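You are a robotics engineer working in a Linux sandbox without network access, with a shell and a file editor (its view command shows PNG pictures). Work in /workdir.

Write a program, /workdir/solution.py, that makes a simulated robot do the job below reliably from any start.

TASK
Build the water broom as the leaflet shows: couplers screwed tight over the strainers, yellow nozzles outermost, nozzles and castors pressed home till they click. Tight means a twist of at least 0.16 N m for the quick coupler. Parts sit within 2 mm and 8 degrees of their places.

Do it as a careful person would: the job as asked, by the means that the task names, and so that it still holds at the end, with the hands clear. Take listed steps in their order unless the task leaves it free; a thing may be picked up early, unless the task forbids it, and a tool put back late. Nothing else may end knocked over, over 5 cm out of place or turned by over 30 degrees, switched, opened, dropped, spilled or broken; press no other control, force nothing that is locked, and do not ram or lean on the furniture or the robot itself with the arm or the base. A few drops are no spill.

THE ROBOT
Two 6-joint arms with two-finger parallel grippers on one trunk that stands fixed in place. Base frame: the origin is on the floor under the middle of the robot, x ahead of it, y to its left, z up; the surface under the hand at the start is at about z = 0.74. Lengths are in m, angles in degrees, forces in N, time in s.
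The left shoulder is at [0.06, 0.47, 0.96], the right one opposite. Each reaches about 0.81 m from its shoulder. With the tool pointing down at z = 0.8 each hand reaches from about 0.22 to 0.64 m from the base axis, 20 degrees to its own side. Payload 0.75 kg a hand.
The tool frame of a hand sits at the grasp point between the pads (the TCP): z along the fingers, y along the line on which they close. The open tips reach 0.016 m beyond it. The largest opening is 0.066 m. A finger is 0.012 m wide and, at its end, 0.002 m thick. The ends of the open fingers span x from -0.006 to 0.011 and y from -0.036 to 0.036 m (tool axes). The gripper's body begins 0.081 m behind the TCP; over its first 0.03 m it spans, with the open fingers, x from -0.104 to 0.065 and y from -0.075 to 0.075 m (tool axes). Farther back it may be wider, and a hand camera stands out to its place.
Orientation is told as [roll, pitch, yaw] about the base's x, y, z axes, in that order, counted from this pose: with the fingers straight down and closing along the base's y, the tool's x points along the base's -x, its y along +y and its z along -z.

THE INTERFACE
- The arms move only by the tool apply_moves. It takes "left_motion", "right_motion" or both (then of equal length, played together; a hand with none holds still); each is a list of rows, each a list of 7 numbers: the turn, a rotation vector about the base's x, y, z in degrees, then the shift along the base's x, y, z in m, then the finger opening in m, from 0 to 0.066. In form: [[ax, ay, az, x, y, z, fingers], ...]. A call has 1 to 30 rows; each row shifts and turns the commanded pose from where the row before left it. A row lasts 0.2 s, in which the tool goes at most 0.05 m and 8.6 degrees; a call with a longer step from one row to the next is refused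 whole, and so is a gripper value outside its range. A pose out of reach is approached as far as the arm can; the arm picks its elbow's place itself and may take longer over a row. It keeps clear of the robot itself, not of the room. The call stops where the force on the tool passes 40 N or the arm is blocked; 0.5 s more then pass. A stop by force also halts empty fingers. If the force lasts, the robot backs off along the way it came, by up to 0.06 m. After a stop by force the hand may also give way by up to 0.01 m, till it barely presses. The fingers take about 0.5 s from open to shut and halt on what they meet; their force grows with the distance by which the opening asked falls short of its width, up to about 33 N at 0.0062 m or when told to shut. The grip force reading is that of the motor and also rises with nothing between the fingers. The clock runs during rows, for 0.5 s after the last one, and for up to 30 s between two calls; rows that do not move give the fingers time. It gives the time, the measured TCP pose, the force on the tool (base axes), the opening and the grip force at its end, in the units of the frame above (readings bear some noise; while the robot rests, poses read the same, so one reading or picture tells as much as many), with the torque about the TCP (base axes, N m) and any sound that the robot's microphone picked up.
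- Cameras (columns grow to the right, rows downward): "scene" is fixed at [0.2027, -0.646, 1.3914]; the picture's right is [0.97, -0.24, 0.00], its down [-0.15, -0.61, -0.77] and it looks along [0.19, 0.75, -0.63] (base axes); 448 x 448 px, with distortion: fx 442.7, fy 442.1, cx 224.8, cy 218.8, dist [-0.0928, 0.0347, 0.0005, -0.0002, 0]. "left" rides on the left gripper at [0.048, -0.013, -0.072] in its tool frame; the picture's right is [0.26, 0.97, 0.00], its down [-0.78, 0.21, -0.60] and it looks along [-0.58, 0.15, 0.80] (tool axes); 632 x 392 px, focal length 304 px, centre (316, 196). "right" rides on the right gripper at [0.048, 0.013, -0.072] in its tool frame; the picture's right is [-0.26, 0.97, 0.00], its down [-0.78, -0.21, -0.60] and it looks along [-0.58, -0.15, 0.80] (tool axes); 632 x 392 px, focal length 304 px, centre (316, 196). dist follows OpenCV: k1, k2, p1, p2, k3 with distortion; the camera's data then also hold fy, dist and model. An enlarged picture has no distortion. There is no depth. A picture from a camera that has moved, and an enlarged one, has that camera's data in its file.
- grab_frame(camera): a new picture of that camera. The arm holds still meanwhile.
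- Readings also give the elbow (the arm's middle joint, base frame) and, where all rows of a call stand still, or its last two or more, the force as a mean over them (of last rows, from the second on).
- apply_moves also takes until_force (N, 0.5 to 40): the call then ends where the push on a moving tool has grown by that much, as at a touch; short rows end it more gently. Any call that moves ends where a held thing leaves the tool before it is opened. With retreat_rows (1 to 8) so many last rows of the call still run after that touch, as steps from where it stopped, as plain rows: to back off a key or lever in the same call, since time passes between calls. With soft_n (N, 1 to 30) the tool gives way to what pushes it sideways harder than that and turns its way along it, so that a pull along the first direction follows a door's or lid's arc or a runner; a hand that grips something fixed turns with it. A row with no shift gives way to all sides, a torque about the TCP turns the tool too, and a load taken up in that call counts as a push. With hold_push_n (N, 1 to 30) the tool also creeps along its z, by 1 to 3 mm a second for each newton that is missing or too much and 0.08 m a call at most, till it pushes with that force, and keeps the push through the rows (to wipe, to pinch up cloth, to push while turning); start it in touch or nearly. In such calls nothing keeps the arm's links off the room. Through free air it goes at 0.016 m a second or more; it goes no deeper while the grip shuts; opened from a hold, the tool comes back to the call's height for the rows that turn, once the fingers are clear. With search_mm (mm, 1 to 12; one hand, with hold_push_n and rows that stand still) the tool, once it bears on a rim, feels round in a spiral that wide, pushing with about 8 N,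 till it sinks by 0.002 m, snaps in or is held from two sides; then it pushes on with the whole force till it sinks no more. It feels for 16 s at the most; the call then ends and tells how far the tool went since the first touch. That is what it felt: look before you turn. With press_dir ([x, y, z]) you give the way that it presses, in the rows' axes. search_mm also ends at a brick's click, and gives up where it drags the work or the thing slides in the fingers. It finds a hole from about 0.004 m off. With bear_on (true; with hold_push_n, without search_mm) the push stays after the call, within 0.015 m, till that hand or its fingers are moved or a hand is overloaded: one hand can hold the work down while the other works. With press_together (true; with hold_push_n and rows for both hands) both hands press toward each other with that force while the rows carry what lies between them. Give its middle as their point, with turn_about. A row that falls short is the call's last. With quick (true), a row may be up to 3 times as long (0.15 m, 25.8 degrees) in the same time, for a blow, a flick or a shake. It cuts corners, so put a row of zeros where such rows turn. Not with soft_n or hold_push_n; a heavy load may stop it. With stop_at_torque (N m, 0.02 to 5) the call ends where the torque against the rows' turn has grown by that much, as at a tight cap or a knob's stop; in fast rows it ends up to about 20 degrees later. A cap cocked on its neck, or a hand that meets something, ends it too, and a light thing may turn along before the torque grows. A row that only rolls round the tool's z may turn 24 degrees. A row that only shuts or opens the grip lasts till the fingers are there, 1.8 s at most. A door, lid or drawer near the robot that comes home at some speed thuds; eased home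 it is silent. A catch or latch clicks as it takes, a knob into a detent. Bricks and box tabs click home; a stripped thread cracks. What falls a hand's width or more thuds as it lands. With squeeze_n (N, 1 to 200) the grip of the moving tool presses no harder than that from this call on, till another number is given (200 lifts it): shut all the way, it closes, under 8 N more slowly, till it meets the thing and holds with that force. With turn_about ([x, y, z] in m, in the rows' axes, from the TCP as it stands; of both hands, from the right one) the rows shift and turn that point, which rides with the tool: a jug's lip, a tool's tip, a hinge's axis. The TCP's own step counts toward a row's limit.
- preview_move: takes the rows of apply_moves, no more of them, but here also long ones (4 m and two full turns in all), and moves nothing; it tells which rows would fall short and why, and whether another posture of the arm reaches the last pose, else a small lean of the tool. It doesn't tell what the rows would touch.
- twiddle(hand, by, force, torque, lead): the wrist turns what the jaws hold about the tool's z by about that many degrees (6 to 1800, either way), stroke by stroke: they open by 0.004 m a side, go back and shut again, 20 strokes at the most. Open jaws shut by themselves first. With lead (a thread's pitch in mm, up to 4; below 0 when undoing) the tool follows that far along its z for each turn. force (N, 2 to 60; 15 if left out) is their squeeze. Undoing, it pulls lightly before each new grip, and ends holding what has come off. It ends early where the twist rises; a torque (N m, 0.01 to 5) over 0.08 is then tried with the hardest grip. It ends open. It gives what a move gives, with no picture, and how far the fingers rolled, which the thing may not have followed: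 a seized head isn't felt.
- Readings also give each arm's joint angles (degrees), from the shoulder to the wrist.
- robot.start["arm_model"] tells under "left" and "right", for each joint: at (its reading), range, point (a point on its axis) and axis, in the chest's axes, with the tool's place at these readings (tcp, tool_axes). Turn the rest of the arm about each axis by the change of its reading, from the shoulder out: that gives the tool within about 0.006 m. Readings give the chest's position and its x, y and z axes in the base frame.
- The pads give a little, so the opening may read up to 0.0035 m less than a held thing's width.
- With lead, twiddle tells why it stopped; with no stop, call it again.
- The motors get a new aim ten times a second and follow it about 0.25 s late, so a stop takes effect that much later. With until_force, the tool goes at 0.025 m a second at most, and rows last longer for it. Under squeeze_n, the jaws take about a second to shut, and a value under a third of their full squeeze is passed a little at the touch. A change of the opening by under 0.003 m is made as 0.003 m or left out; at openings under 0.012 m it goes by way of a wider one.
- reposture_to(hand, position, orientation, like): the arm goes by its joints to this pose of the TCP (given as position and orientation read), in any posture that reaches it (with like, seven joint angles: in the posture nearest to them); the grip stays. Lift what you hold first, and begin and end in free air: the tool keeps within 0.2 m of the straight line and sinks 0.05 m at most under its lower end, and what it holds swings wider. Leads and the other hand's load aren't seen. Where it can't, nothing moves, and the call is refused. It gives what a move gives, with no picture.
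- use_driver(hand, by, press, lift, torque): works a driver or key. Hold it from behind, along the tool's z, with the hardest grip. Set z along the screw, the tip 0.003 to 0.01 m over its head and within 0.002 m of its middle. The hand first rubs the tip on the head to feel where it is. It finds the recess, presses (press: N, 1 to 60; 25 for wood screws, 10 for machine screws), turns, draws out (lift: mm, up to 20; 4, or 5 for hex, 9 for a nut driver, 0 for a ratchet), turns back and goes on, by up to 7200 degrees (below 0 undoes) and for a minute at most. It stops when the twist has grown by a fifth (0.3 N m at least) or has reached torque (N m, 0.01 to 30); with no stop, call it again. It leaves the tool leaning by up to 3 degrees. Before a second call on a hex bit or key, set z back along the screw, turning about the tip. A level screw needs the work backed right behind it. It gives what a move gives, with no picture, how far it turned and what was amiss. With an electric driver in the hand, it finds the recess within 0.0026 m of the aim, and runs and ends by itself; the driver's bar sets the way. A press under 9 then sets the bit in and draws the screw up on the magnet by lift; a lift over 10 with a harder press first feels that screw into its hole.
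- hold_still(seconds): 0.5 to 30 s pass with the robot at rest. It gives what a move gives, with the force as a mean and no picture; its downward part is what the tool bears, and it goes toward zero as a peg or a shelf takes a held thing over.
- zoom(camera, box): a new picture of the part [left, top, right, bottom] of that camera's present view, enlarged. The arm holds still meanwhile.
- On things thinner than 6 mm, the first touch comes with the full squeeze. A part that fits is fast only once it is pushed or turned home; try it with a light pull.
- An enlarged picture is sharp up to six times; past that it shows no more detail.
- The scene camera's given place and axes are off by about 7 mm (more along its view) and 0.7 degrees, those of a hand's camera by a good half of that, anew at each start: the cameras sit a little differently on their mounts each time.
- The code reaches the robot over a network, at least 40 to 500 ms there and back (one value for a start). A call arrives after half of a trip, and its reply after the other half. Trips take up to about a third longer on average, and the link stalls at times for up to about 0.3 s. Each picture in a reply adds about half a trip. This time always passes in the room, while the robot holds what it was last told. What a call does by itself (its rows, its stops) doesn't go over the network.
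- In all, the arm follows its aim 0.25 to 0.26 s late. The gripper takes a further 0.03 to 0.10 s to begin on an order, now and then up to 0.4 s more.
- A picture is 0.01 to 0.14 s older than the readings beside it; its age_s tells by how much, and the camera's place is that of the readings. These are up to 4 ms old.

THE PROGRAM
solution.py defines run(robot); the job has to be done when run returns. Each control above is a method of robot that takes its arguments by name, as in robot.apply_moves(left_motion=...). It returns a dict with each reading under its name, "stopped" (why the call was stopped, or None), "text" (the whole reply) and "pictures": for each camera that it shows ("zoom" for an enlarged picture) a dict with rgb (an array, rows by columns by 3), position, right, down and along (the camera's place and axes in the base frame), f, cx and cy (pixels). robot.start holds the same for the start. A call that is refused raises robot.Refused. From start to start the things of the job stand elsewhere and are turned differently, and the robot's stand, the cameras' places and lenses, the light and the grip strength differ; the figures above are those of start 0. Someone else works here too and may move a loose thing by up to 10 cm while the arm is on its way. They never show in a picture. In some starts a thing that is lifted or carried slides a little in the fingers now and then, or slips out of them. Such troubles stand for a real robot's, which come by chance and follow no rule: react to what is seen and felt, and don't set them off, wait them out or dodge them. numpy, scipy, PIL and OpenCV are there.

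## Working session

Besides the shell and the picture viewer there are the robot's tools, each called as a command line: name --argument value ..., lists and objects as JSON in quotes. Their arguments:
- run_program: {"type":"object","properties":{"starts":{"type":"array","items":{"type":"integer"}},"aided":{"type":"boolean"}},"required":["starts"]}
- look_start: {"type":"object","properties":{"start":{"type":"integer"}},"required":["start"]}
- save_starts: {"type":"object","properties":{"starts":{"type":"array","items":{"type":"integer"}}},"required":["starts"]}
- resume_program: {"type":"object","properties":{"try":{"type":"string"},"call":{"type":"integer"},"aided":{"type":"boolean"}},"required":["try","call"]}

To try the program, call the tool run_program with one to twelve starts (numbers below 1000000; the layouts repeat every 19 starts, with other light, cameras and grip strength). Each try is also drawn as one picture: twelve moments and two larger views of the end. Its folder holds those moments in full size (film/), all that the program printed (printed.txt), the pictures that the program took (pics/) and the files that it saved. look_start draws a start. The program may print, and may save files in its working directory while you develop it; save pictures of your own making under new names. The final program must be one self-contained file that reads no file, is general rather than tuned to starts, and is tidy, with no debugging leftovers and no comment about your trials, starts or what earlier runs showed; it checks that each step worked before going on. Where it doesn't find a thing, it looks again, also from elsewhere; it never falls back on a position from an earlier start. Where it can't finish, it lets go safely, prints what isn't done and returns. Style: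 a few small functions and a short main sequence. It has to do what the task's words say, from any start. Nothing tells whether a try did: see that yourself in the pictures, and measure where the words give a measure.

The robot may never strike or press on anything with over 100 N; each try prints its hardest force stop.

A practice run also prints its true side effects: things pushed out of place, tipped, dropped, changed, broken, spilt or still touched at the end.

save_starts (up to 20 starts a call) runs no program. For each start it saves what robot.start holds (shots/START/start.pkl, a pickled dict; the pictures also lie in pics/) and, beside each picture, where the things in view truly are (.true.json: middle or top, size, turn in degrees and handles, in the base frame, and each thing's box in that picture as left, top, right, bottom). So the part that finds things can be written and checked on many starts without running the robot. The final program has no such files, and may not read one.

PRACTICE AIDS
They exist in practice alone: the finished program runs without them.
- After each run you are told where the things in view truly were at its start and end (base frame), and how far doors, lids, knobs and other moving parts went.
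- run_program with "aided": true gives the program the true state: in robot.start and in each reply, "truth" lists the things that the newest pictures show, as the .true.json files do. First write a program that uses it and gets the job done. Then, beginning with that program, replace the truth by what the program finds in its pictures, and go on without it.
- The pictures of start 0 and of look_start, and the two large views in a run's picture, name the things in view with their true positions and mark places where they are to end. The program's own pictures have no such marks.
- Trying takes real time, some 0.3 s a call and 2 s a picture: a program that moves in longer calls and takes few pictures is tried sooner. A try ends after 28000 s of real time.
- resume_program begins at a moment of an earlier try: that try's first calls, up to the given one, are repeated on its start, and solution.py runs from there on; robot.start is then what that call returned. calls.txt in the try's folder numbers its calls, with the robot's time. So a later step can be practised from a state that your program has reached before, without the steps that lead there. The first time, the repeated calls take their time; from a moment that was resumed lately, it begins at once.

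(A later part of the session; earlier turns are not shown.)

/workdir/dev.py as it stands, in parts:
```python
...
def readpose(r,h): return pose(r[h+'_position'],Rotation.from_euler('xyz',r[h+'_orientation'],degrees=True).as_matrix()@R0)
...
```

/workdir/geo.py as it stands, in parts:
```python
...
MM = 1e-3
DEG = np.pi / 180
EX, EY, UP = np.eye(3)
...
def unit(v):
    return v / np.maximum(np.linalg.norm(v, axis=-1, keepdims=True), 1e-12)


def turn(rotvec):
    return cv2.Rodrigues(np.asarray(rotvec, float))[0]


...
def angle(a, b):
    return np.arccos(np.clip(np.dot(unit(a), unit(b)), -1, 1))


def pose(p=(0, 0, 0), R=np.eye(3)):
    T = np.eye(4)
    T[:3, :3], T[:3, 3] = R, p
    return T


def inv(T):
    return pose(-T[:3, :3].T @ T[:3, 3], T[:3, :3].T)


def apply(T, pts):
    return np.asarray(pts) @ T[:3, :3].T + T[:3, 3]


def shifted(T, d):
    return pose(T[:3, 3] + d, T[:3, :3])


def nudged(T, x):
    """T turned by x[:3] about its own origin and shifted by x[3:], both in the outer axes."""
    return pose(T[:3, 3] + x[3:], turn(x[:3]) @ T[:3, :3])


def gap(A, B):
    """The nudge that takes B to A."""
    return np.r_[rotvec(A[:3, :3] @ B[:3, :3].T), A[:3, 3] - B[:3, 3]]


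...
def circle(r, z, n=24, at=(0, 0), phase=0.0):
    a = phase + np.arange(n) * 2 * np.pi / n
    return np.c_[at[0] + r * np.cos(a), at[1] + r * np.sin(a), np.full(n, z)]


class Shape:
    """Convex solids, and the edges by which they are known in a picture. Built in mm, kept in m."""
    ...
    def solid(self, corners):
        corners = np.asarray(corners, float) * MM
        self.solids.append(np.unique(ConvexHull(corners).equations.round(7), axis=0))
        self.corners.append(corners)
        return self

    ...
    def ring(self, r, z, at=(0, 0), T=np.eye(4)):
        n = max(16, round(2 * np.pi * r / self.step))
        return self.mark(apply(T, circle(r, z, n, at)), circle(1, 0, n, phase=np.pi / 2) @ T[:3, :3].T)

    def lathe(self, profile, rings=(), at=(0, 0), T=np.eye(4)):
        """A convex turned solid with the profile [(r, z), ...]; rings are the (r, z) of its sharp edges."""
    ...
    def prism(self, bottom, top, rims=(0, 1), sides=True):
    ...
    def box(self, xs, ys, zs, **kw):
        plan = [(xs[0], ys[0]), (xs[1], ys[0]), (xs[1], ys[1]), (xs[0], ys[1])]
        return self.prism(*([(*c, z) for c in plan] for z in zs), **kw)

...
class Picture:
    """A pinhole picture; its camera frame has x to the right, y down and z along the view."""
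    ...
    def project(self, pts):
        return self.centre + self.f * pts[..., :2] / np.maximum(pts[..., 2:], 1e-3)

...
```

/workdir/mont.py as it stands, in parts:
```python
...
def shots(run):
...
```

View /workdir/v/a.png

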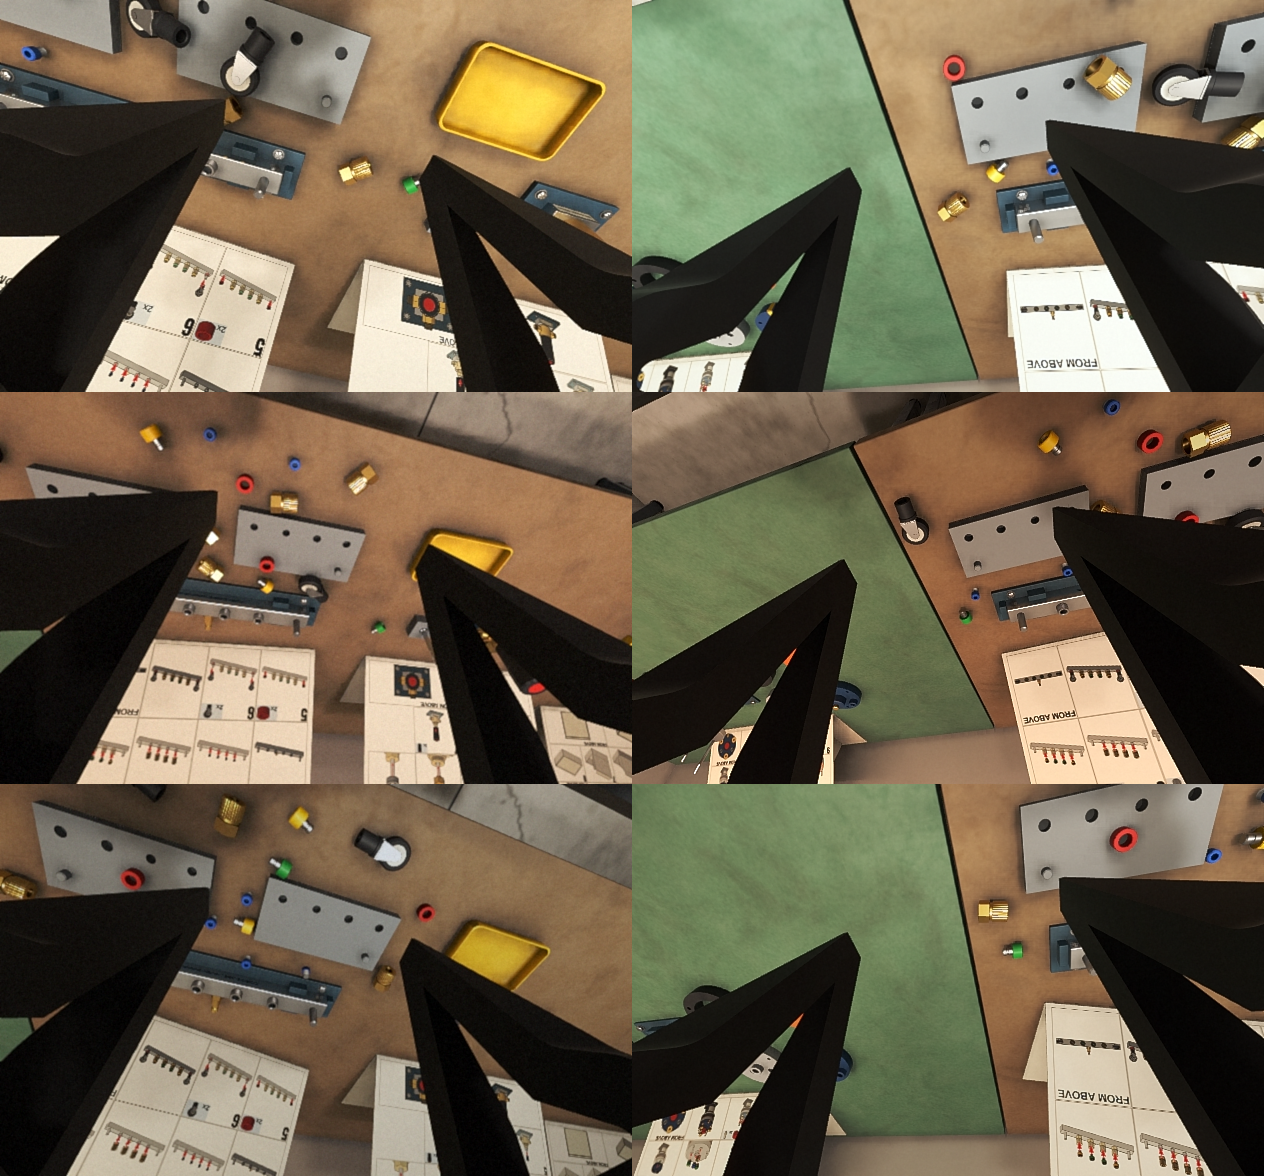

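```bash
cd /workdir; cat > models.py <<'EOF'
from geo import *


# ---------------------------------------------------------------- the things, in mm; a part's z is up when it is fitted

def chamfered(r, z0, z1, c0, c1):
    return [(r - c0, z0), (r, z0 + c0), (r, z1 - c1), (r - c1, z1)]


def strainer_shape():
    head = chamfered(6.5, 10.7, 20, 0.2, 1)
    return Shape(0.7).lathe([(4.5, 0), (4.5, 10.7)], [(4.5, 0)]).lathe(head, [*head[1:], (3.3, 20)])


def coupler_shape():
    shape = Shape(0.9).prism(circle(14.23, 0, 6), circle(14.23, 13, 6)).ring(8.5, 0)
    shape.lathe([(10.8, 13), (10.8, 17)], [(10.8, 13)])
    return shape.lathe([(13.05, 17), (13.05, 35.2), (12.4, 36)], [(13.05, 17), (12.4, 36), (6.9, 36)])


def nozzle_shape():
    plug, head = [(4.3, 0), (5.53, 1.2), (5.53, 13.1)], chamfered(10.5, 13.1, 25.9, 0.75, 0.7)
    return Shape(0.8).lathe(plug, [*plug, (5.53, 5.1), (5.53, 8.2)]).lathe(head, [*head, (8.3, 25.9)])


def spacer_shape():
    body = chamfered(11, 0, 14, 0.6, 0.6)
    return Shape(0.8).lathe(body, [*body, (6.3, 0), (6.3, 14)])


def castor_shape():
    shape = Shape(1.2).lathe([(10.9, 0), (10.9, 21.2)], [(10.9, 0), (7.05, 0)])
    shape.lathe([(12.4, 21.2), (12.4, 25.3)], [(12.4, 21.2)])
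    tyre = chamfered(19, -8.45, 8.45, 2.5, 2.5)
    shape.lathe(tyre, [*tyre[1:3], (12, -8.45), (12, 8.45)], T=pose((3, 0, 48.25), turn(EX * np.pi / 2)))
    shape.box((-10.95, 10.95), (-11.4, 11.4), (25.3, 27.3), rims=(0,), sides=False)
    cheek = [(-10.95, 27.3), (10.95, 27.3), (8.8, 50.5), (3, 55.8), (-2.8, 50.5)]
    for side in (-1, 1):
        shape.prism(*([(x, side * y, z) for x, z in cheek] for y in (8.45, 11.4)), rims=(1,), sides=False)
    return shape


PORTS, PINS = (-84.3, -28.1, 28.1, 84.3), (-150, 150)
BAR_TOP, PORT_TOP, PIN_TOP = 33, 44.8, 66


def bar_shape():
    shape = Shape(1.5).box((-35.4, 36.2), (-189.7, 189.7), (0, 6.2))
    shape.box((-15.1, 15.1), (-169.7, 169.7), (6.2, BAR_TOP), rims=(1,))
    for side in (-1, 1):
        shape.box((-14.9, 14.9), (side * 170.5, side * 181.3), (6.2, 21.2))
        for front in (-1, 1):
            shape.box((front * 15.7, front * 26.1), (side * 104.5, side * 132), (6.2, 21.2))
    for y in PORTS:
        port = [(8.4, BAR_TOP), (8.4, PORT_TOP - 1.1), (7.3, PORT_TOP)]
        shape.lathe(port, [port[0], port[2], (5.9, PORT_TOP)], (0, y))
    for y in PINS:
        pin = [(5.9, BAR_TOP), (5.9, PIN_TOP - 1.6), (4.6, PIN_TOP)]
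        shape.lathe(pin, pin, (0, y))
    return shape


def finger_section(opening, back):
    """The corners (x, y, z) of the cross-section of the +y finger so many mm behind its tip."""
    k, inner = back / 16, 0.515 * opening / MM - 0.1
    near, far, y0, y1 = 6 + 3.3 * k, -4.3 - 5 * k, inner + 1.25 * k, inner + 1.65 + 6.6 * k
    return np.array([(x, y, 16 - back) for x, y in ((near, y0), (far, y0), (far, y1), (near, y1))])


def fingers_shape(opening):
    shape = Shape(0.7)
    for side in (-1, 1):
        tip, mid, root = (finger_section(opening, back) * [1, side, 1] for back in (0, 16, 72))
        shape.solid(np.r_[tip, root]).line(tip[0], tip[3], 4).line(tip[0], tip[1], 12)
        shape.line(tip[1], mid[1], 20).line(tip[3], mid[3], 20)
    return shape
EOF
cat > arm.py <<'EOF'
from models import *


# ---------------------------------------------------------------- the arms

UPPER_ARM, FOREARM, HAND = 0.306, 0.300, 0.1997
WIDE = 0.066
DOWN = np.diag([-1.0, 1, -1])
SLACK = np.array([0.3, 0.65, 0.4, 0.15, 0.15, 0.45]) * DEG
JITTER = np.array([0.1, 0.12, 0.12, 0.1, 0.1, 0.15]) * DEG


def forward(shoulder, q):
    R = turn(UP * q[0]) @ turn(EY * q[1])
    elbow = shoulder + UPPER_ARM * R[:, 2]
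    R = R @ turn(EY * q[2])
    wrist = elbow + FOREARM * R[:, 2]
    R = R @ turn(UP * q[3]) @ turn(EY * q[4]) @ turn(UP * q[5])
    return pose(wrist + HAND * R[:, 2], R)


def inverse(shoulder, T):
    """The joint angles for a tool pose, with the elbow up and the wrist bent forward."""
    v = T[:3, 3] - HAND * T[:3, 2] - shoulder
    bend = np.arccos(np.clip((v @ v - UPPER_ARM ** 2 - FOREARM ** 2) / (2 * UPPER_ARM * FOREARM), -1, 1))
    lift = angle(v, UP) - np.arctan2(FOREARM * np.sin(bend), UPPER_ARM + FOREARM * np.cos(bend))
    waist = np.arctan2(v[1], v[0])
    R = (turn(UP * waist) @ turn(EY * (lift + bend))).T @ T[:3, :3]
    return np.array([waist, lift, bend, np.arctan2(R[1, 2], R[0, 2]), np.arccos(np.clip(R[2, 2], -1, 1)),
                     np.arctan2(R[2, 1], -R[2, 0])])


def tool_axes(azimuth, tilt):
    """The tool leaning from straight down toward azimuth, with its camera underneath."""
    return turn(UP * azimuth) @ turn(-EY * tilt) @ DOWN


class Arm:
    """One arm. Poses are true ones: the readings, corrected by the error that the camera has shown."""

    def __init__(self, robot, hand):
        self.robot, self.hand = robot, hand
        self.side = 1 if hand == "left" else -1
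        self.shoulder = np.array([0.06, 0.47 * self.side, 0.96])
        self.error = np.zeros(6)
        self.opening = WIDE
        self.take_in(robot.start)
        self.lag = np.zeros(6)
        self.told_mount = inv(self.read) @ Picture(robot.start["pictures"][hand]).read
        self.mount = self.told_mount

    def take_in(self, reply):
        self.reply = reply
        axes = Rotation.from_euler("xyz", reply[self.hand + "_orientation"], degrees=True).as_matrix() @ DOWN
        self.read = pose(reply[self.hand + "_position"], axes)
        self.width = reply[self.hand + "_width"]

    @property
    def tool(self):
        return nudged(self.read, self.error)

    @property
    def q(self):
        return inverse(self.shoulder, self.read)

    def joints(self, T):
        return inverse(self.shoulder, nudged(T, -self.error))

    def pose_at(self, q):
        return nudged(forward(self.shoulder, q), self.error)

    def follow(self, path, rest=False, **options):
        """Goes through the joint angles of path. Each aim leads by the joint's slack, the way it is moving."""
        q, lag = self.q, self.lag
        aim, rows = forward(self.shoulder, q + lag), []
        aims = []
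        for nxt in path:
            lag = np.where(np.abs(nxt - q) > 0.01 * DEG, np.sign(nxt - q) * SLACK, lag)
            q = nxt
            aims.append(q + lag)
        if rest:
            aims += [q + lag] * rest + [q]
            lag = lag * 0
        for a in aims:
            T = forward(self.shoulder, a)
            step = gap(T, aim)
            n = int(max(np.linalg.norm(step[:3]) / (8.5 * DEG), np.linalg.norm(step[3:]) / 0.049)) + 1
            rows += [[*(step[:3] / DEG / n).tolist(), *(step[3:] / n).tolist(), float(self.opening)]] * n
            aim = T
        for i in range(0, len(rows), 30):
            self.take_in(self.robot.apply_moves(**{self.hand + "_motion": rows[i:i + 30]}, **options))
        self.lag = lag

    def line(self, T, step=0.02, start=None):
        start = self.tool if start is None else start
        way = gap(T, start)
        n = int(max(np.linalg.norm(way[:3]) / (7 * DEG), np.linalg.norm(way[3:]) / step)) + 1
        return [self.joints(nudged(start, way * k / n)) for k in range(1, n + 1)]

    def swing(self, q0, q1):
        """A path by the joints from q0 to q1."""
        poses = [forward(self.shoulder, q) for q in np.linspace(q0, q1, 9)]
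        steps = np.array([gap(a, b) for a, b in zip(poses[1:], poses)])
        n = int(8 * max(np.linalg.norm(steps[:, :3], axis=1).max() / (8 * DEG),
                        np.linalg.norm(steps[:, 3:], axis=1).max() / 0.04)) + 1
        return list(np.linspace(q0, q1, n + 1)[1:])

    def correction(self, T, tolerance):
        """How far off T the tool is, in tolerances, and the joint angles that should do better. A big joint
        steps too coarsely for small errors, so it is left alone where the others can do without it."""
        q, tool = self.q, self.tool
        miss = gap(T, tool) / tolerance
        J = np.array([gap(self.pose_at(q + d * 1e-4), tool) / 1e-4 / tolerance for d in np.eye(6)]).T
        options = []
        for big in np.ndindex(2, 2, 2):
            A = J * np.r_[big, 1, 1, 1]
            step = np.linalg.solve(A.T @ A + np.eye(6) / (8 * DEG) ** 2, A.T @ miss)
            options.append((np.sum((miss - A @ step) ** 2) + np.sum((A * JITTER) ** 2), q + step))
        return np.abs(miss).max(), min(options, key=lambda o: o[0])[1]

    def picture(self, box=None):
        if box is None:
            data = self.robot.grab_frame(camera=self.hand)["pictures"][self.hand]
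            self.read = Picture(data).read @ inv(self.told_mount)
        else:
            data = self.robot.zoom(camera=self.hand, box=box)["pictures"]["zoom"]
        return Picture(data)
EOF
python3 -c "
from dev import *
from arm import *
L=pickle.load(open('runs/008_start14/log.pkl','rb'))
for e in L[::12]:
    r=e[2]
    if 'right_position' in r:
        q=inverse(np.array([.06,-.47,.96]),readpose(r,'right'))/DEG; print(q, q-np.array(r['right_joint angles'])[[0,1,3,4,5,6]])
st,S=shots('008_start14')
print(S[0]['position'],S[0]['along'],S[1]['position'],S[1]['along'],S[1]['cx'],S[1]['cy'],S[1]['f'])
print(st['pictures']['right'].keys(), inv(readpose(st,'right'))@Picture(st['pictures']['right']).read)
"

```

```text
[33.46 24.51 69.73 -0.04 86.98 33.26] [ -0.04  11.21 -11.17  -0.04  -0.12   0.06]
[45.15 47.95 69.52  3.35 23.83 -2.01] [  0.05  11.25 -11.18  -0.15  -0.07   0.19]
[46.53 49.16 68.37  4.14 24.83 -0.17] [  0.03  11.26 -11.13   0.14  -0.17  -0.07]
[46.74 49.64 67.73  3.82 25.04 -0.49] [  0.04  11.24 -11.17  -0.08  -0.06   0.11]
[45.44 49.28 69.07  3.31 23.57 -2.29] [ -0.06  11.28 -11.23   0.21  -0.03  -0.19]
[ 30.06  48.65  71.52   5.87  58.53 -78.15] [ -0.04  11.25 -11.18   0.07  -0.07  -0.05]
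[ 34.69  34.07 109.74   1.9    6.19  -1.55] [ -0.01  11.27 -11.26   0.2   -0.11  -0.15]
[ 35.93  27.36 108.98   7.7   43.12 -82.69] [ -0.07  11.26 -11.22   0.1    0.02   0.01]
[ 42.62   8.76 139.22  33.49   1.71 -33.72] [ -0.08  11.26 -11.18   4.29  -0.09  -4.32]
[ 40.65  32.39  98.02   6.14  48.23 -80.47] [ -0.05  11.19 -11.18   0.04   0.03   0.03]
[ 46.59  20.31 130.38 -94.82  10.28  94.45] [ -0.01  11.31 -11.22  -0.12  -0.02   0.15]
[ 47.36  32.79  99.59   6.31  46.17 -80.73] [  0.06  11.19 -11.21   0.01  -0.03   0.07]
[  53.54   21.45  131.69 -101.95   12.34  101.99] [ -0.06  11.25 -11.21  -0.25  -0.06   0.19]
[62.85 46.81 75.28 -6.3  58.44 78.95] [  0.05  11.21 -11.12  -0.1   -0.06   0.05]
[ 0.48 -0.26  0.88] [-0.02  0.66 -0.75] [ 0.48 -0.26  0.88] [-0.03  0.66 -0.75] 282.3 353.2 976.0
dict_keys(['position', 'right', 'down', 'along', 'f', 'cx', 'cy', 'age_s', 'rgb']) [[-0.26 -0.78 -0.58  0.05]
 [ 0.97 -0.21 -0.15  0.01]
 [ 0.   -0.6   0.8  -0.07]
 [ 0.    0.    0.    1.  ]]
```

```bash
cd /workdir; cat > build.py <<'EOF'
import sys,re
out=[]
for f in sys.argv[1:]:
    s=open(f).read()
    s=re.sub(r'(?m)^from (geo|models|arm|see|scene|plan|task|rec) import \*\n','',s)
    out.append(s.strip('\n')+'\n')
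open('solution.py','w').write('\n\n'.join(out))
EOF
cat > rec.py <<'EOF'
import pickle, time
np.set_printoptions(linewidth=200, suppress=True, precision=2)
U6 = np.array([1 / DEG] * 3 + [1e3] * 3)
class Rec:
    def __init__(s, robot):
        s.r = robot; s.start = robot.start; s.Refused = robot.Refused; s.f = open('log.pk', 'wb'); s.n = 0
        s.note('start', {}, robot.start)
    def note(s, n, k, r, dt=0):
        r = dict(r); r['pictures'] = {c: dict(p, rgb=None, jpg=cv2.imencode('.png', p['rgb'])[1]) for c, p in r.get('pictures', {}).items()}
        pickle.dump((n, k, r, dt), s.f); s.f.flush()
    def __getattr__(s, n):
        f = getattr(s.r, n)
        def g(**k):
            t = time.time(); r = f(**k); s.n += 1; s.note(n, k, r, time.time() - t); return r
        return g
EOF
cat >> mont.py <<'EOF'
def load(run,pics=True):
    import pickle,cv2
    f=open(f'runs/{run}/log.pk','rb'); L=[]
    while True:
        try: e=pickle.load(f)
        except Exception: return L
        if pics:
            for p in e[2]['pictures'].values(): p['rgb']=cv2.imdecode(p.pop('jpg'),1)
        L.append(e)
EOF
cat > e1.py <<'EOF'
def view_pose(arm, point, distance):
    az = np.arctan2(*(point - arm.shoulder)[1::-1])
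    for tilt in range(-20, 40, 5):
        R = tool_axes(az, tilt * DEG)
        T = pose(point - R @ apply(arm.mount, unit(np.array([0.03, -0.27, 1])) * distance), R)
        if arm.joints(T)[2] > 32 * DEG: return T
def run(robot):
    robot = Rec(robot); L, R = Arm(robot, 'left'), Arm(robot, 'right')
    def park(a): a.follow(a.swing(a.q, a.joints(pose((0.27, 0.47 * a.side, 1.05), DOWN))))
    park(L)
    for a, pts in ((R, [(0.32, -0.25), (0.52, -0.25), (0.52, -0.08), (0.32, -0.08)]), (L, [(0.32, 0.09), (0.52, 0.09), (0.52, 0.26), (0.32, 0.26), (0.32, 0.43), (0.52, 0.43)])):
        for x, y in pts:
            P = np.array([x, y, 0.74])
            a.follow(a.swing(a.q, a.joints(view_pose(a, P, 0.33))), rest=2)
            r = robot.grab_frame(camera=a.hand); pic = Picture(r['pictures'][a.hand])
            for t in r['truth']:
                if abs(t['centre'][0] - x) < 0.1 + 0.1*(abs(t['centre'][0]-0.42)>0.19) and abs(t['centre'][1] - y) < 0.09 and (t['centre'][0]-0.42)*(x-0.42)>=0:
                    u, v = pic.project(apply(inv(pic.read), t['centre'])); w = 63; h = 39
                    u = np.clip(u, w, 632 - w); v = np.clip(v, h, 392 - h)
                    robot.zoom(camera=a.hand, box=[int(u - w), int(v - h), int(u + w), int(v + h)])
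        park(a)
    rng = np.random.default_rng(robot.start['left_joint angles'][0].__hash__() % 1000)
    a = (L, R)[rng.integers(2)]
    for k in range(2):
        p = np.array([rng.uniform(0.35, 0.5), a.side * rng.uniform(0, 0.2), 0.92]); az = np.arctan2(*(p - a.shoulder)[1::-1])
        T0 = pose(p, tool_axes(az + rng.uniform(-0.4, 0.4), rng.uniform(30, 45) * DEG))
        a.follow(a.swing(a.q, a.joints(T0)))
        for j in range(3):
            T = shifted(T0, rng.normal(size=3) * 0.015); a.follow(a.line(T), rest=2 * k); out = []
            tol = np.array([1 * DEG] * 3 + [0.4 * MM, 0.4 * MM, 1.5 * MM])
            for i in range(4):
                e, q = a.correction(T, tol); out.append(e); a.follow([q], rest=2 * k)
            T1 = a.tool; a.take_in(robot.hold_still(seconds=4))
            print(k, np.array(out), 'creep', gap(a.tool, T1)[3:] * 1e3)
EOF
python3 build.py geo.py models.py arm.py rec.py e1.py
```

```text
(no output)
```

run_program --starts '[0,1,2,3,4,5,6,7,8,9]' --aided true

```text
start 0: the program ran to its end; ended at 100 s after 78 calls; force stops 0; side effects: none; picture: runs/009_start0/film.png
truly, at the start (base frame, m): jet strainer middle [0.485, 0.117, 0.75], turned 96.0 degrees; jet strainer middle [0.374, 0.276, 0.75], turned 76.0 degrees; jet strainer middle [0.279, -0.112, 0.75], turned -61.0 degrees; jet strainer middle [0.445, -0.008, 0.747], turned -171.0 degrees; height spacer middle [0.41, 0.031, 0.764], turned -53.0 degrees; height spacer middle [0.449, -0.122, 0.764], turned -177.0 degrees; quick coupler middle [0.509, 0.215, 0.753], turned 146.0 degrees; quick coupler middle [0.309, 0.05, 0.753], turned 97.0 degrees; quick coupler middle [0.339, -0.082, 0.753], turned -76.0 degrees; quick coupler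 middle [0.384, 0.133, 0.77], turned 93.0 degrees; yellow nozzle middle [0.471, -0.004, 0.75], turned 24.0 degrees; green nozzle middle [0.271, -0.044, 0.75], turned 176.0 degrees; green nozzle middle [0.345, -0.248, 0.75], turned -136.0 degrees; yellow nozzle middle [0.408, -0.264, 0.75], turned -82.0 degrees; swivel castor middle [0.28, 0.007, 0.752], turned -150.0 degrees; swivel castor middle [0.522, -0.236, 0.752], turned -103.0 degrees
truly, at the end (base frame, m): jet strainer middle [0.485, 0.117, 0.75], turned 96.0 degrees; jet strainer middle [0.374, 0.276, 0.75], turned 76.0 degrees; jet strainer middle [0.279, -0.112, 0.75], turned -61.0 degrees; height spacer middle [0.449, -0.122, 0.764], turned -177.0 degrees; quick coupler middle [0.509, 0.215, 0.753], turned 146.0 degrees; green nozzle middle [0.271, -0.044, 0.75], turned 176.0 degrees; green nozzle middle [0.345, -0.248, 0.75], turned -136.0 degrees; yellow nozzle middle [0.408, -0.264, 0.75], turned -82.0 degrees; swivel castor middle [0.522, -0.236, 0.752], turned -103.0 degrees; spray bar middle [0.572, -0.005, 0.777], turned -90.0 degrees; new piston middle [0.545, 0.395, 0.79], turned -90.0 degrees; scrap dish middle [0.385, 0.38, 0.752], turned -90.0 degrees; broom leaflet middle [0.733, 0.06, 0.873], turned -90.0 degrees; adjusting knob middle [0.505, 0.53, 0.853], turned -90.0 degrees
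0 [8.61 3.02 4.14 2.36] creep [ 0.   0.1 -0.4]
0 [7.98 4.27 1.48 2.48] creep [ 0.1 -0.4  1.1]
0 [5.41 2.84 1.34 1.38] creep [ 0.1 -0.3  1.7]
1 [2.34 1.47 1.28 1.78] creep [-0.2  0.5 -0.1]
1 [5.16 1.09 0.87 0.6 ] creep [-0.2 -0.2 -0.1]
1 [6.04 0.96 0.9  0.96] creep [-0.1  0.   0.1]

start 1: the program ran to its end; ended at 106 s after 77 calls; force stops 0; side effects: none; picture: runs/009_start1/film.png
truly, at the start (base frame, m): jet strainer middle [0.36, 0.205, 0.75], turned 150.0 degrees; jet strainer middle [0.507, 0.128, 0.75], turned -9.0 degrees; jet strainer middle [0.303, 0.098, 0.75], turned -129.0 degrees; jet strainer middle [0.487, -0.025, 0.75], turned 104.0 degrees; height spacer middle [0.296, 0.306, 0.747], turned 7.0 degrees; height spacer middle [0.354, -0.116, 0.747], turned 57.0 degrees; quick coupler middle [0.512, 0.351, 0.753], turned -46.0 degrees; quick coupler middle [0.49, 0.181, 0.753], turned 132.0 degrees; quick coupler middle [0.389, 0.024, 0.77], turned -136.0 degrees; quick coupler middle [0.523, -0.153, 0.753], turned -58.0 degrees; yellow nozzle middle [0.289, 0.256, 0.75], turned 89.0 degrees; green nozzle middle [0.507, 0.427, 0.75], turned 141.0 degrees; green nozzle middle [0.318, 0.045, 0.75], turned 75.0 degrees; yellow nozzle middle [0.479, -0.087, 0.75], turned 130.0 degrees; swivel castor middle [0.427, 0.203, 0.769], turned 65.0 degrees; swivel castor middle [0.418, 0.108, 0.76], turned -6.0 degrees
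truly, at the end (base frame, m): jet strainer middle [0.36, 0.205, 0.75], turned 150.0 degrees; jet strainer middle [0.507, 0.128, 0.75], turned -9.0 degrees; jet strainer middle [0.303, 0.098, 0.75], turned -129.0 degrees; jet strainer middle [0.487, -0.025, 0.75], turned 104.0 degrees; height spacer middle [0.296, 0.306, 0.747], turned 7.0 degrees; height spacer middle [0.354, -0.116, 0.747], turned 57.0 degrees; quick coupler middle [0.512, 0.351, 0.753], turned -46.0 degrees; quick coupler middle [0.49, 0.181, 0.753], turned 132.0 degrees; quick coupler middle [0.389, 0.024, 0.77], turned -136.0 degrees; yellow nozzle middle [0.289, 0.256, 0.75], turned 89.0 degrees; green nozzle middle [0.507, 0.427, 0.75], turned 141.0 degrees; green nozzle middle [0.318, 0.045, 0.75], turned 75.0 degrees; yellow nozzle middle [0.479, -0.087, 0.75], turned 130.0 degrees; swivel castor middle [0.427, 0.203, 0.769], turned 65.0 degrees; swivel castor middle [0.418, 0.108, 0.76], turned -6.0 degrees; spray bar middle [0.572, 0.095, 0.777], turned -90.0 degrees
0 [5.26 2.24 1.32 2.49] creep [0.4 0.1 0. ]
0 [6.2  3.64 1.25 1.3 ] creep [-0.1  0.3  0.5]
0 [3.11 4.61 2.86 2.88] creep [ 0.4 -0.9  0.8]
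1 [3.81 1.05 3.45 2.55] creep [-0.6 -1.2  0.6]
1 [2.61 2.63 2.33 3.17] creep [ 0.  -0.2  0.8]
1 [3.54 1.46 1.21 2.29] creep [0.1 0.  0.1]

start 2: the program ran to its end; ended at 116 s after 79 calls; force stops 0; side effects: none; picture: runs/009_start2/film.png
truly, at the start (base frame, m): jet strainer middle [0.514, 0.372, 0.75], turned -178.0 degrees; jet strainer middle [0.435, 0.044, 0.75], turned 174.0 degrees; jet strainer middle [0.584, -0.176, 0.75], turned 48.0 degrees; jet strainer middle [0.424, -0.216, 0.75], turned -23.0 degrees; height spacer middle [0.357, -0.012, 0.747], turned 15.0 degrees; height spacer middle [0.499, 0.06, 0.747], turned -144.0 degrees; quick coupler middle [0.339, -0.164, 0.753], turned -39.0 degrees; quick coupler middle [0.46, 0.321, 0.753], turned 25.0 degrees; quick coupler middle [0.431, 0.167, 0.77], turned -24.0 degrees; quick coupler middle [0.429, -0.039, 0.77], turned -116.0 degrees; yellow nozzle middle [0.3, 0.116, 0.75], turned -82.0 degrees; green nozzle middle [0.511, 0.314, 0.75], turned -8.0 degrees; green nozzle middle [0.494, 0.008, 0.75], turned 21.0 degrees; yellow nozzle middle [0.346, 0.185, 0.75], turned 150.0 degrees; swivel castor middle [0.343, -0.066, 0.759], turned 85.0 degrees; swivel castor middle [0.356, 0.045, 0.752], turned -27.0 degrees
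truly, at the end (base frame, m): jet strainer middle [0.514, 0.372, 0.75], turned -178.0 degrees; jet strainer middle [0.435, 0.044, 0.75], turned 174.0 degrees; jet strainer middle [0.584, -0.176, 0.75], turned 48.0 degrees; jet strainer middle [0.424, -0.216, 0.75], turned -23.0 degrees; height spacer middle [0.357, -0.012, 0.747], turned 15.0 degrees; height spacer middle [0.499, 0.06, 0.747], turned -144.0 degrees; quick coupler middle [0.339, -0.164, 0.753], turned -39.0 degrees; quick coupler middle [0.46, 0.321, 0.753], turned 25.0 degrees; quick coupler middle [0.431, 0.167, 0.77], turned -24.0 degrees; quick coupler middle [0.429, -0.039, 0.77], turned -116.0 degrees; yellow nozzle middle [0.3, 0.116, 0.75], turned -82.0 degrees; green nozzle middle [0.511, 0.314, 0.75], turned -8.0 degrees; green nozzle middle [0.494, 0.008, 0.75], turned 21.0 degrees; yellow nozzle middle [0.346, 0.185, 0.75], turned 150.0 degrees; swivel castor middle [0.343, -0.066, 0.759], turned 85.0 degrees; swivel castor middle [0.356, 0.045, 0.752], turned -27.0 degrees
0 [6.45 0.63 0.83 0.75] creep [ 0.2  0.5 -0.6]
0 [3.97 2.97 2.23 2.47] creep [ 0.1 -0.6  1.9]
0 [5.22 1.55 2.05 2.22] creep [-0.2  0.4  0.2]
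1 [8.91 1.59 1.41 1.84] creep [0.1 0.1 0.3]
1 [4.7 2.7 3.8 1.2] creep [ 0.1 -0.5  1.1]
1 [5.85 1.15 2.1  1.15] creep [-0.1  0.9 -0.1]

start 3: the program ran to its end; ended at 115 s after 78 calls; force stops 0; side effects: none; picture: runs/009_start3/film.png
truly, at the start (base frame, m): jet strainer middle [0.314, -0.2, 0.75], turned -70.0 degrees; jet strainer middle [0.492, 0.089, 0.75], turned -176.0 degrees; jet strainer middle [0.482, 0.274, 0.75], turned 74.0 degrees; jet strainer middle [0.27, 0.041, 0.75], turned 10.0 degrees; height spacer middle [0.484, 0.177, 0.747], turned -72.0 degrees; height spacer middle [0.481, -0.064, 0.747], turned 85.0 degrees; quick coupler middle [0.383, 0.234, 0.753], turned 150.0 degrees; quick coupler middle [0.304, -0.141, 0.753], turned 119.0 degrees; quick coupler middle [0.492, -0.125, 0.753], turned -24.0 degrees; quick coupler middle [0.331, -0.076, 0.753], turned 56.0 degrees; yellow nozzle middle [0.272, -0.023, 0.75], turned -178.0 degrees; green nozzle middle [0.327, 0.228, 0.75], turned 163.0 degrees; green nozzle middle [0.526, -0.229, 0.75], turned -152.0 degrees; yellow nozzle middle [0.474, -0.007, 0.75], turned -101.0 degrees; swivel castor middle [0.422, -0.004, 0.752], turned 82.0 degrees; swivel castor middle [0.403, -0.092, 0.769], turned -90.0 degrees
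truly, at the end (base frame, m): jet strainer middle [0.314, -0.2, 0.75], turned -70.0 degrees; jet strainer middle [0.492, 0.089, 0.75], turned -176.0 degrees; jet strainer middle [0.482, 0.274, 0.75], turned 74.0 degrees; jet strainer middle [0.27, 0.041, 0.75], turned 10.0 degrees; height spacer middle [0.484, 0.177, 0.747], turned -72.0 degrees; height spacer middle [0.481, -0.064, 0.747], turned 85.0 degrees; quick coupler middle [0.383, 0.234, 0.753], turned 150.0 degrees; quick coupler middle [0.304, -0.141, 0.753], turned 119.0 degrees; quick coupler middle [0.492, -0.125, 0.753], turned -24.0 degrees; quick coupler middle [0.331, -0.076, 0.753], turned 56.0 degrees; yellow nozzle middle [0.272, -0.023, 0.75], turned -178.0 degrees; green nozzle middle [0.327, 0.228, 0.75], turned 163.0 degrees; green nozzle middle [0.526, -0.229, 0.75], turned -152.0 degrees; swivel castor middle [0.422, -0.004, 0.752], turned 82.0 degrees; swivel castor middle [0.403, -0.092, 0.769], turned -90.0 degrees; spray bar middle [0.572, -0.005, 0.777], turned -90.0 degrees
0 [5.38 1.88 2.49 1.37] creep [-0.1 -0.6  1.4]
0 [6.89 2.95 2.05 1.45] creep [-0.1 -0.8  0.2]
0 [3.15 4.1  2.65 4.6 ] creep [-0.2 -0.8  1.5]
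1 [4.4  1.53 1.72 2.1 ] creep [ 0.1 -0.4  1.1]
1 [3.83 1.66 0.92 3.08] creep [0.1 0.  0.3]
1 [2.71 1.47 0.79 1.78] creep [-0.1 -0.3  0.3]

start 4: the program ran to its end; ended at 103 s after 77 calls; force stops 0; side effects: none; picture: runs/009_start4/film.png
truly, at the start (base frame, m): jet strainer middle [0.301, -0.059, 0.75], turned 33.0 degrees; jet strainer middle [0.501, 0.019, 0.75], turned -61.0 degrees; jet strainer middle [0.475, 0.235, 0.75], turned 33.0 degrees; jet strainer middle [0.492, -0.268, 0.75], turned -134.0 degrees; height spacer middle [0.497, 0.097, 0.747], turned 172.0 degrees; height spacer middle [0.337, -0.187, 0.747], turned -93.0 degrees; quick coupler middle [0.339, -0.237, 0.753], turned -176.0 degrees; quick coupler middle [0.351, 0.213, 0.753], turned -10.0 degrees; quick coupler middle [0.3, -0.15, 0.753], turned -68.0 degrees; quick coupler middle [0.486, 0.148, 0.753], turned 171.0 degrees; yellow nozzle middle [0.351, 0.114, 0.75], turned 21.0 degrees; green nozzle middle [0.345, 0.067, 0.75], turned -62.0 degrees; green nozzle middle [0.349, 0.016, 0.75], turned 127.0 degrees; yellow nozzle middle [0.565, -0.226, 0.75], turned -162.0 degrees; swivel castor middle [0.436, -0.003, 0.752], turned -57.0 degrees; swivel castor middle [0.391, -0.137, 0.769], turned 68.0 degrees
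truly, at the end (base frame, m): jet strainer middle [0.301, -0.059, 0.75], turned 33.0 degrees; jet strainer middle [0.501, 0.019, 0.75], turned -61.0 degrees; jet strainer middle [0.475, 0.235, 0.75], turned 33.0 degrees; jet strainer middle [0.492, -0.268, 0.75], turned -134.0 degrees; height spacer middle [0.497, 0.097, 0.747], turned 172.0 degrees; height spacer middle [0.337, -0.187, 0.747], turned -93.0 degrees; quick coupler middle [0.339, -0.237, 0.753], turned -176.0 degrees; quick coupler middle [0.351, 0.213, 0.753], turned -10.0 degrees; quick coupler middle [0.3, -0.15, 0.753], turned -68.0 degrees; quick coupler middle [0.486, 0.148, 0.753], turned 171.0 degrees; yellow nozzle middle [0.351, 0.114, 0.75], turned 21.0 degrees; green nozzle middle [0.345, 0.067, 0.75], turned -62.0 degrees; green nozzle middle [0.349, 0.016, 0.75], turned 127.0 degrees; swivel castor middle [0.436, -0.003, 0.752], turned -57.0 degrees; swivel castor middle [0.391, -0.137, 0.769], turned 68.0 degrees; spray bar middle [0.572, -0.005, 0.777], turned -90.0 degrees
0 [1.31 1.94 1.89 1.37] creep [ 0.2 -0.1 -0.2]
0 [2.15 3.19 1.4  3.44] creep [-0.1 -0.1  0.4]
0 [2.78 3.97 2.53 2.47] creep [ 0.2 -0.3  1. ]
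1 [3.49 1.81 0.69 1.01] creep [ 0.2 -0.1  0.3]
1 [5.21 4.1  1.01 1.29] creep [-0.5  0.2 -0.3]
1 [6.82 4.56 2.69 0.94] creep [ 0.1  0.4 -0.5]

start 5: the program ran to its end; ended at 107 s after 78 calls; force stops 0; side effects: none; picture: runs/009_start5/film.png
truly, at the start (base frame, m): jet strainer middle [0.474, 0.006, 0.75], turned 1.0 degrees; jet strainer middle [0.47, 0.072, 0.75], turned 62.0 degrees; jet strainer middle [0.492, 0.288, 0.75], turned 36.0 degrees; jet strainer middle [0.547, -0.091, 0.75], turned 5.0 degrees; height spacer middle [0.42, 0.332, 0.764], turned -19.0 degrees; height spacer middle [0.406, 0.241, 0.764], turned -9.0 degrees; quick coupler middle [0.341, 0.269, 0.753], turned -43.0 degrees; quick coupler middle [0.469, 0.424, 0.753], turned -95.0 degrees; quick coupler middle [0.394, -0.023, 0.77], turned 136.0 degrees; quick coupler middle [0.43, 0.136, 0.753], turned -149.0 degrees; yellow nozzle middle [0.283, 0.333, 0.75], turned 126.0 degrees; green nozzle middle [0.491, 0.225, 0.75], turned 28.0 degrees; green nozzle middle [0.307, -0.023, 0.75], turned -143.0 degrees; yellow nozzle middle [0.301, 0.083, 0.75], turned -108.0 degrees; swivel castor middle [0.502, 0.352, 0.752], turned -86.0 degrees; swivel castor middle [0.302, 0.032, 0.752], turned 24.0 degrees
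truly, at the end (base frame, m): jet strainer middle [0.474, 0.006, 0.75], turned 1.0 degrees; jet strainer middle [0.47, 0.072, 0.75], turned 62.0 degrees; jet strainer middle [0.492, 0.288, 0.75], turned 36.0 degrees; jet strainer middle [0.547, -0.091, 0.75], turned 5.0 degrees; height spacer middle [0.42, 0.332, 0.764], turned -19.0 degrees; height spacer middle [0.406, 0.241, 0.764], turned -9.0 degrees; quick coupler middle [0.341, 0.269, 0.753], turned -43.0 degrees; quick coupler middle [0.469, 0.424, 0.753], turned -95.0 degrees; quick coupler middle [0.394, -0.023, 0.77], turned 136.0 degrees; quick coupler middle [0.43, 0.136, 0.753], turned -149.0 degrees; yellow nozzle middle [0.283, 0.333, 0.75], turned 126.0 degrees; green nozzle middle [0.491, 0.225, 0.75], turned 28.0 degrees; green nozzle middle [0.307, -0.023, 0.75], turned -143.0 degrees; yellow nozzle middle [0.301, 0.083, 0.75], turned -108.0 degrees; swivel castor middle [0.502, 0.352, 0.752], turned -86.0 degrees; swivel castor middle [0.302, 0.032, 0.752], turned 24.0 degrees
0 [7.4  4.1  1.58 1.26] creep [ 0.   0.5 -0.8]
0 [6.37 3.59 1.37 1.34] creep [-0.4  0.2  0. ]
0 [6.2  1.86 1.86 0.95] creep [ 0.4 -0.5  0.3]
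1 [6.76 1.52 3.49 1.26] creep [-0.3  0.3 -0.4]
1 [4.55 2.47 0.8  2.2 ] creep [-0.1 -0.1  0. ]
1 [2.06 2.19 1.1  1.4 ] creep [0.  0.1 0.2]

start 6: the program ran to its end; ended at 102 s after 78 calls; force stops 0; side effects: none; picture: runs/009_start6/film.png
truly, at the start (base frame, m): jet strainer middle [0.333, 0.038, 0.75], turned -27.0 degrees; jet strainer middle [0.544, -0.022, 0.75], turned 126.0 degrees; jet strainer middle [0.553, -0.169, 0.75], turned 155.0 degrees; jet strainer middle [0.344, 0.14, 0.75], turned -40.0 degrees; height spacer middle [0.385, 0.082, 0.747], turned 28.0 degrees; height spacer middle [0.496, 0.128, 0.764], turned 138.0 degrees; quick coupler middle [0.343, 0.23, 0.753], turned 144.0 degrees; quick coupler middle [0.398, 0.137, 0.753], turned -81.0 degrees; quick coupler middle [0.532, 0.043, 0.753], turned 51.0 degrees; quick coupler middle [0.463, 0.034, 0.753], turned -43.0 degrees; yellow nozzle middle [0.353, -0.025, 0.75], turned 35.0 degrees; green nozzle middle [0.615, 0.36, 0.75], turned -34.0 degrees; green nozzle middle [0.598, -0.201, 0.75], turned -171.0 degrees; yellow nozzle middle [0.547, 0.129, 0.75], turned -122.0 degrees; swivel castor middle [0.535, 0.21, 0.758], turned -54.0 degrees; swivel castor middle [0.397, -0.217, 0.752], turned 86.0 degrees
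truly, at the end (base frame, m): jet strainer middle [0.333, 0.038, 0.75], turned -27.0 degrees; jet strainer middle [0.544, -0.022, 0.75], turned 126.0 degrees; jet strainer middle [0.553, -0.169, 0.75], turned 155.0 degrees; jet strainer middle [0.344, 0.14, 0.75], turned -40.0 degrees; height spacer middle [0.385, 0.082, 0.747], turned 28.0 degrees; height spacer middle [0.496, 0.128, 0.764], turned 138.0 degrees; quick coupler middle [0.343, 0.23, 0.753], turned 144.0 degrees; quick coupler middle [0.398, 0.137, 0.753], turned -81.0 degrees; quick coupler middle [0.532, 0.043, 0.753], turned 51.0 degrees; quick coupler middle [0.463, 0.034, 0.753], turned -43.0 degrees; yellow nozzle middle [0.353, -0.025, 0.75], turned 35.0 degrees; green nozzle middle [0.615, 0.36, 0.75], turned -34.0 degrees; green nozzle middle [0.598, -0.201, 0.75], turned -171.0 degrees; yellow nozzle middle [0.547, 0.129, 0.75], turned -122.0 degrees; swivel castor middle [0.535, 0.21, 0.758], turned -54.0 degrees; swivel castor middle [0.397, -0.217, 0.752], turned 86.0 degrees
0 [2.67 3.42 0.97 2.29] creep [ 0.2  0.1 -0.3]
0 [3.1  1.65 1.35 0.85] creep [-0.2 -0.2  0.2]
0 [5.37 2.63 1.58 2.42] creep [-0.1  0.1  0.5]
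1 [2.39 1.89 2.56 2.19] creep [ 0.1 -0.3  0.4]
1 [4.6  2.1  0.82 1.35] creep [ 0.   0.3 -0.1]
1 [3.72 2.66 3.97 3.84] creep [0.6 0.1 0.7]

start 7: the program ran to its end; ended at 112 s after 78 calls; force stops 0; side effects: none; picture: runs/009_start7/film.png
truly, at the start (base frame, m): jet strainer middle [0.304, 0.095, 0.75], turned -178.0 degrees; jet strainer middle [0.338, 0.099, 0.75], turned 37.0 degrees; jet strainer middle [0.306, -0.247, 0.75], turned -165.0 degrees; jet strainer middle [0.507, -0.197, 0.75], turned 63.0 degrees; height spacer middle [0.492, 0.092, 0.747], turned -13.0 degrees; height spacer middle [0.303, -0.054, 0.747], turned -166.0 degrees; quick coupler middle [0.483, 0.199, 0.753], turned -83.0 degrees; quick coupler middle [0.479, -0.098, 0.753], turned 180.0 degrees; quick coupler middle [0.396, 0.182, 0.769], turned -50.0 degrees; quick coupler middle [0.333, -0.089, 0.753], turned 180.0 degrees; yellow nozzle middle [0.48, 0.053, 0.75], turned 132.0 degrees; green nozzle middle [0.278, 0.032, 0.75], turned 38.0 degrees; green nozzle middle [0.283, -0.165, 0.75], turned -144.0 degrees; yellow nozzle middle [0.542, -0.251, 0.75], turned 141.0 degrees; swivel castor middle [0.453, 0.25, 0.752], turned -121.0 degrees; swivel castor middle [0.395, -0.182, 0.769], turned 112.0 degrees
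truly, at the end (base frame, m): jet strainer middle [0.304, 0.095, 0.75], turned -178.0 degrees; jet strainer middle [0.338, 0.099, 0.75], turned 37.0 degrees; jet strainer middle [0.306, -0.247, 0.75], turned -165.0 degrees; height spacer middle [0.492, 0.092, 0.747], turned -13.0 degrees; height spacer middle [0.303, -0.054, 0.747], turned -166.0 degrees; quick coupler middle [0.483, 0.199, 0.753], turned -83.0 degrees; quick coupler middle [0.396, 0.182, 0.769], turned -50.0 degrees; quick coupler middle [0.333, -0.089, 0.753], turned 180.0 degrees; yellow nozzle middle [0.48, 0.053, 0.75], turned 132.0 degrees; green nozzle middle [0.278, 0.032, 0.75], turned 38.0 degrees; green nozzle middle [0.283, -0.165, 0.75], turned -144.0 degrees; swivel castor middle [0.453, 0.25, 0.752], turned -121.0 degrees; swivel castor middle [0.395, -0.182, 0.769], turned 112.0 degrees; spray bar middle [0.572, -0.005, 0.777], turned -90.0 degrees; adjusting knob middle [0.505, 0.53, 0.853], turned -90.0 degrees; broom leaflet middle [0.798, 0.028, 0.873], turned -89.0 degrees
0 [5.81 1.01 1.81 3.44] creep [ 0.2 -0.3  0.5]
0 [6.95 1.86 0.63 0.65] creep [0.3 0.7 1.5]
0 [4.66 3.17 1.58 1.42] creep [0.3 0.1 0.6]
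1 [6.72 2.28 0.29 0.39] creep [0.2 0.  0.6]
1 [3.99 1.29 1.21 1.29] creep [0.  0.  0.6]
1 [3.87 0.63 1.88 2.62] creep [0.1 0.  0.3]

start 8: the program ran to its end; ended at 119 s after 79 calls; force stops 0; side effects: none; picture: runs/009_start8/film.png
truly, at the start (base frame, m): jet strainer middle [0.329, 0.091, 0.75], turned -51.0 degrees; jet strainer middle [0.586, 0.382, 0.75], turned 49.0 degrees; jet strainer middle [0.484, 0.146, 0.75], turned 102.0 degrees; jet strainer middle [0.536, 0.366, 0.75], turned 145.0 degrees; height spacer middle [0.436, 0.429, 0.747], turned 43.0 degrees; height spacer middle [0.306, 0.244, 0.747], turned 16.0 degrees; quick coupler middle [0.482, 0.278, 0.753], turned 9.0 degrees; quick coupler middle [0.294, 0.026, 0.753], turned -178.0 degrees; quick coupler middle [0.319, 0.172, 0.753], turned -149.0 degrees; quick coupler middle [0.349, -0.061, 0.753], turned -101.0 degrees; yellow nozzle middle [0.481, -0.006, 0.75], turned -28.0 degrees; green nozzle middle [0.477, 0.341, 0.75], turned 55.0 degrees; green nozzle middle [0.356, 0.034, 0.75], turned -54.0 degrees; yellow nozzle middle [0.286, -0.036, 0.75], turned 31.0 degrees; swivel castor middle [0.414, 0.124, 0.763], turned 160.0 degrees; swivel castor middle [0.384, 0.188, 0.769], turned 131.0 degrees
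truly, at the end (base frame, m): jet strainer middle [0.329, 0.091, 0.75], turned -51.0 degrees; jet strainer middle [0.586, 0.382, 0.75], turned 49.0 degrees; jet strainer middle [0.484, 0.146, 0.75], turned 102.0 degrees; jet strainer middle [0.536, 0.366, 0.75], turned 145.0 degrees; height spacer middle [0.436, 0.429, 0.747], turned 43.0 degrees; height spacer middle [0.306, 0.244, 0.747], turned 16.0 degrees; quick coupler middle [0.482, 0.278, 0.753], turned 9.0 degrees; quick coupler middle [0.294, 0.026, 0.753], turned -178.0 degrees; quick coupler middle [0.319, 0.172, 0.753], turned -149.0 degrees; quick coupler middle [0.349, -0.061, 0.753], turned -101.0 degrees; yellow nozzle middle [0.481, -0.006, 0.75], turned -28.0 degrees; green nozzle middle [0.477, 0.341, 0.75], turned 55.0 degrees; green nozzle middle [0.356, 0.034, 0.75], turned -54.0 degrees; yellow nozzle middle [0.286, -0.036, 0.75], turned 31.0 degrees; swivel castor middle [0.414, 0.124, 0.763], turned 160.0 degrees; swivel castor middle [0.384, 0.188, 0.769], turned 131.0 degrees
0 [3.07 4.68 2.35 2.68] creep [ 0.8 -0.4  1.1]
0 [4.01 2.13 2.12 3.51] creep [0.1 0.  0.5]
0 [8.61 2.11 3.02 4.48] creep [ 0.2 -0.2 -0.4]
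1 [7.83 1.58 1.67 1.67] creep [0.  0.3 0.1]
1 [3.58 3.58 1.08 2.92] creep [ 0.   0.3 -0.1]
1 [5.99 3.1  2.65 1.6 ] creep [0.2 0.  0.4]

start 9: the program ran to its end; ended at 104 s after 79 calls; force stops 0; side effects: none; picture: runs/009_start9/film.png
truly, at the start (base frame, m): jet strainer middle [0.357, 0.029, 0.75], turned 144.0 degrees; jet strainer middle [0.368, -0.157, 0.75], turned 15.0 degrees; jet strainer middle [0.31, -0.082, 0.75], turned 103.0 degrees; jet strainer middle [0.357, -0.037, 0.75], turned -22.0 degrees; height spacer middle [0.366, 0.359, 0.747], turned 13.0 degrees; height spacer middle [0.412, -0.075, 0.764], turned -58.0 degrees; quick coupler middle [0.362, -0.11, 0.769], turned -178.0 degrees; quick coupler middle [0.503, 0.361, 0.753], turned -155.0 degrees; quick coupler middle [0.505, -0.162, 0.753], turned -25.0 degrees; quick coupler middle [0.413, 0.097, 0.753], turned -80.0 degrees; yellow nozzle middle [0.283, 0.1, 0.75], turned 138.0 degrees; green nozzle middle [0.498, 0.13, 0.75], turned -107.0 degrees; green nozzle middle [0.326, 0.178, 0.75], turned 117.0 degrees; yellow nozzle middle [0.478, -0.039, 0.75], turned 109.0 degrees; swivel castor middle [0.436, 0.2, 0.769], turned 163.0 degrees; swivel castor middle [0.496, 0.037, 0.755], turned -47.0 degrees
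truly, at the end (base frame, m): jet strainer middle [0.357, 0.029, 0.75], turned 144.0 degrees; jet strainer middle [0.368, -0.157, 0.75], turned 15.0 degrees; jet strainer middle [0.31, -0.082, 0.75], turned 103.0 degrees; jet strainer middle [0.357, -0.037, 0.75], turned -22.0 degrees; height spacer middle [0.366, 0.359, 0.747], turned 13.0 degrees; height spacer middle [0.412, -0.075, 0.764], turned -58.0 degrees; quick coupler middle [0.362, -0.11, 0.769], turned -178.0 degrees; quick coupler middle [0.503, 0.361, 0.753], turned -155.0 degrees; quick coupler middle [0.505, -0.162, 0.753], turned -25.0 degrees; quick coupler middle [0.413, 0.097, 0.753], turned -80.0 degrees; yellow nozzle middle [0.283, 0.1, 0.75], turned 138.0 degrees; green nozzle middle [0.498, 0.13, 0.75], turned -107.0 degrees; green nozzle middle [0.326, 0.178, 0.75], turned 117.0 degrees; yellow nozzle middle [0.478, -0.039, 0.75], turned 109.0 degrees; swivel castor middle [0.436, 0.2, 0.769], turned 163.0 degrees; swivel castor middle [0.496, 0.037, 0.755], turned -47.0 degrees
0 [8.48 2.47 4.23 1.53] creep [0.6 0.  1.3]
0 [4.29 4.52 2.48 2.29] creep [0.  0.2 0.8]
0 [4.56 1.56 1.56 1.81] creep [0.6 0.1 1.6]
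1 [2.22 0.95 2.53 1.2 ] creep [0.3 0.3 0.3]
1 [9.35 2.65 0.61 1.4 ] creep [0.  0.3 0.3]
1 [3.88 1.12 1.38 2.71] creep [0.2 0.  0.3]
```

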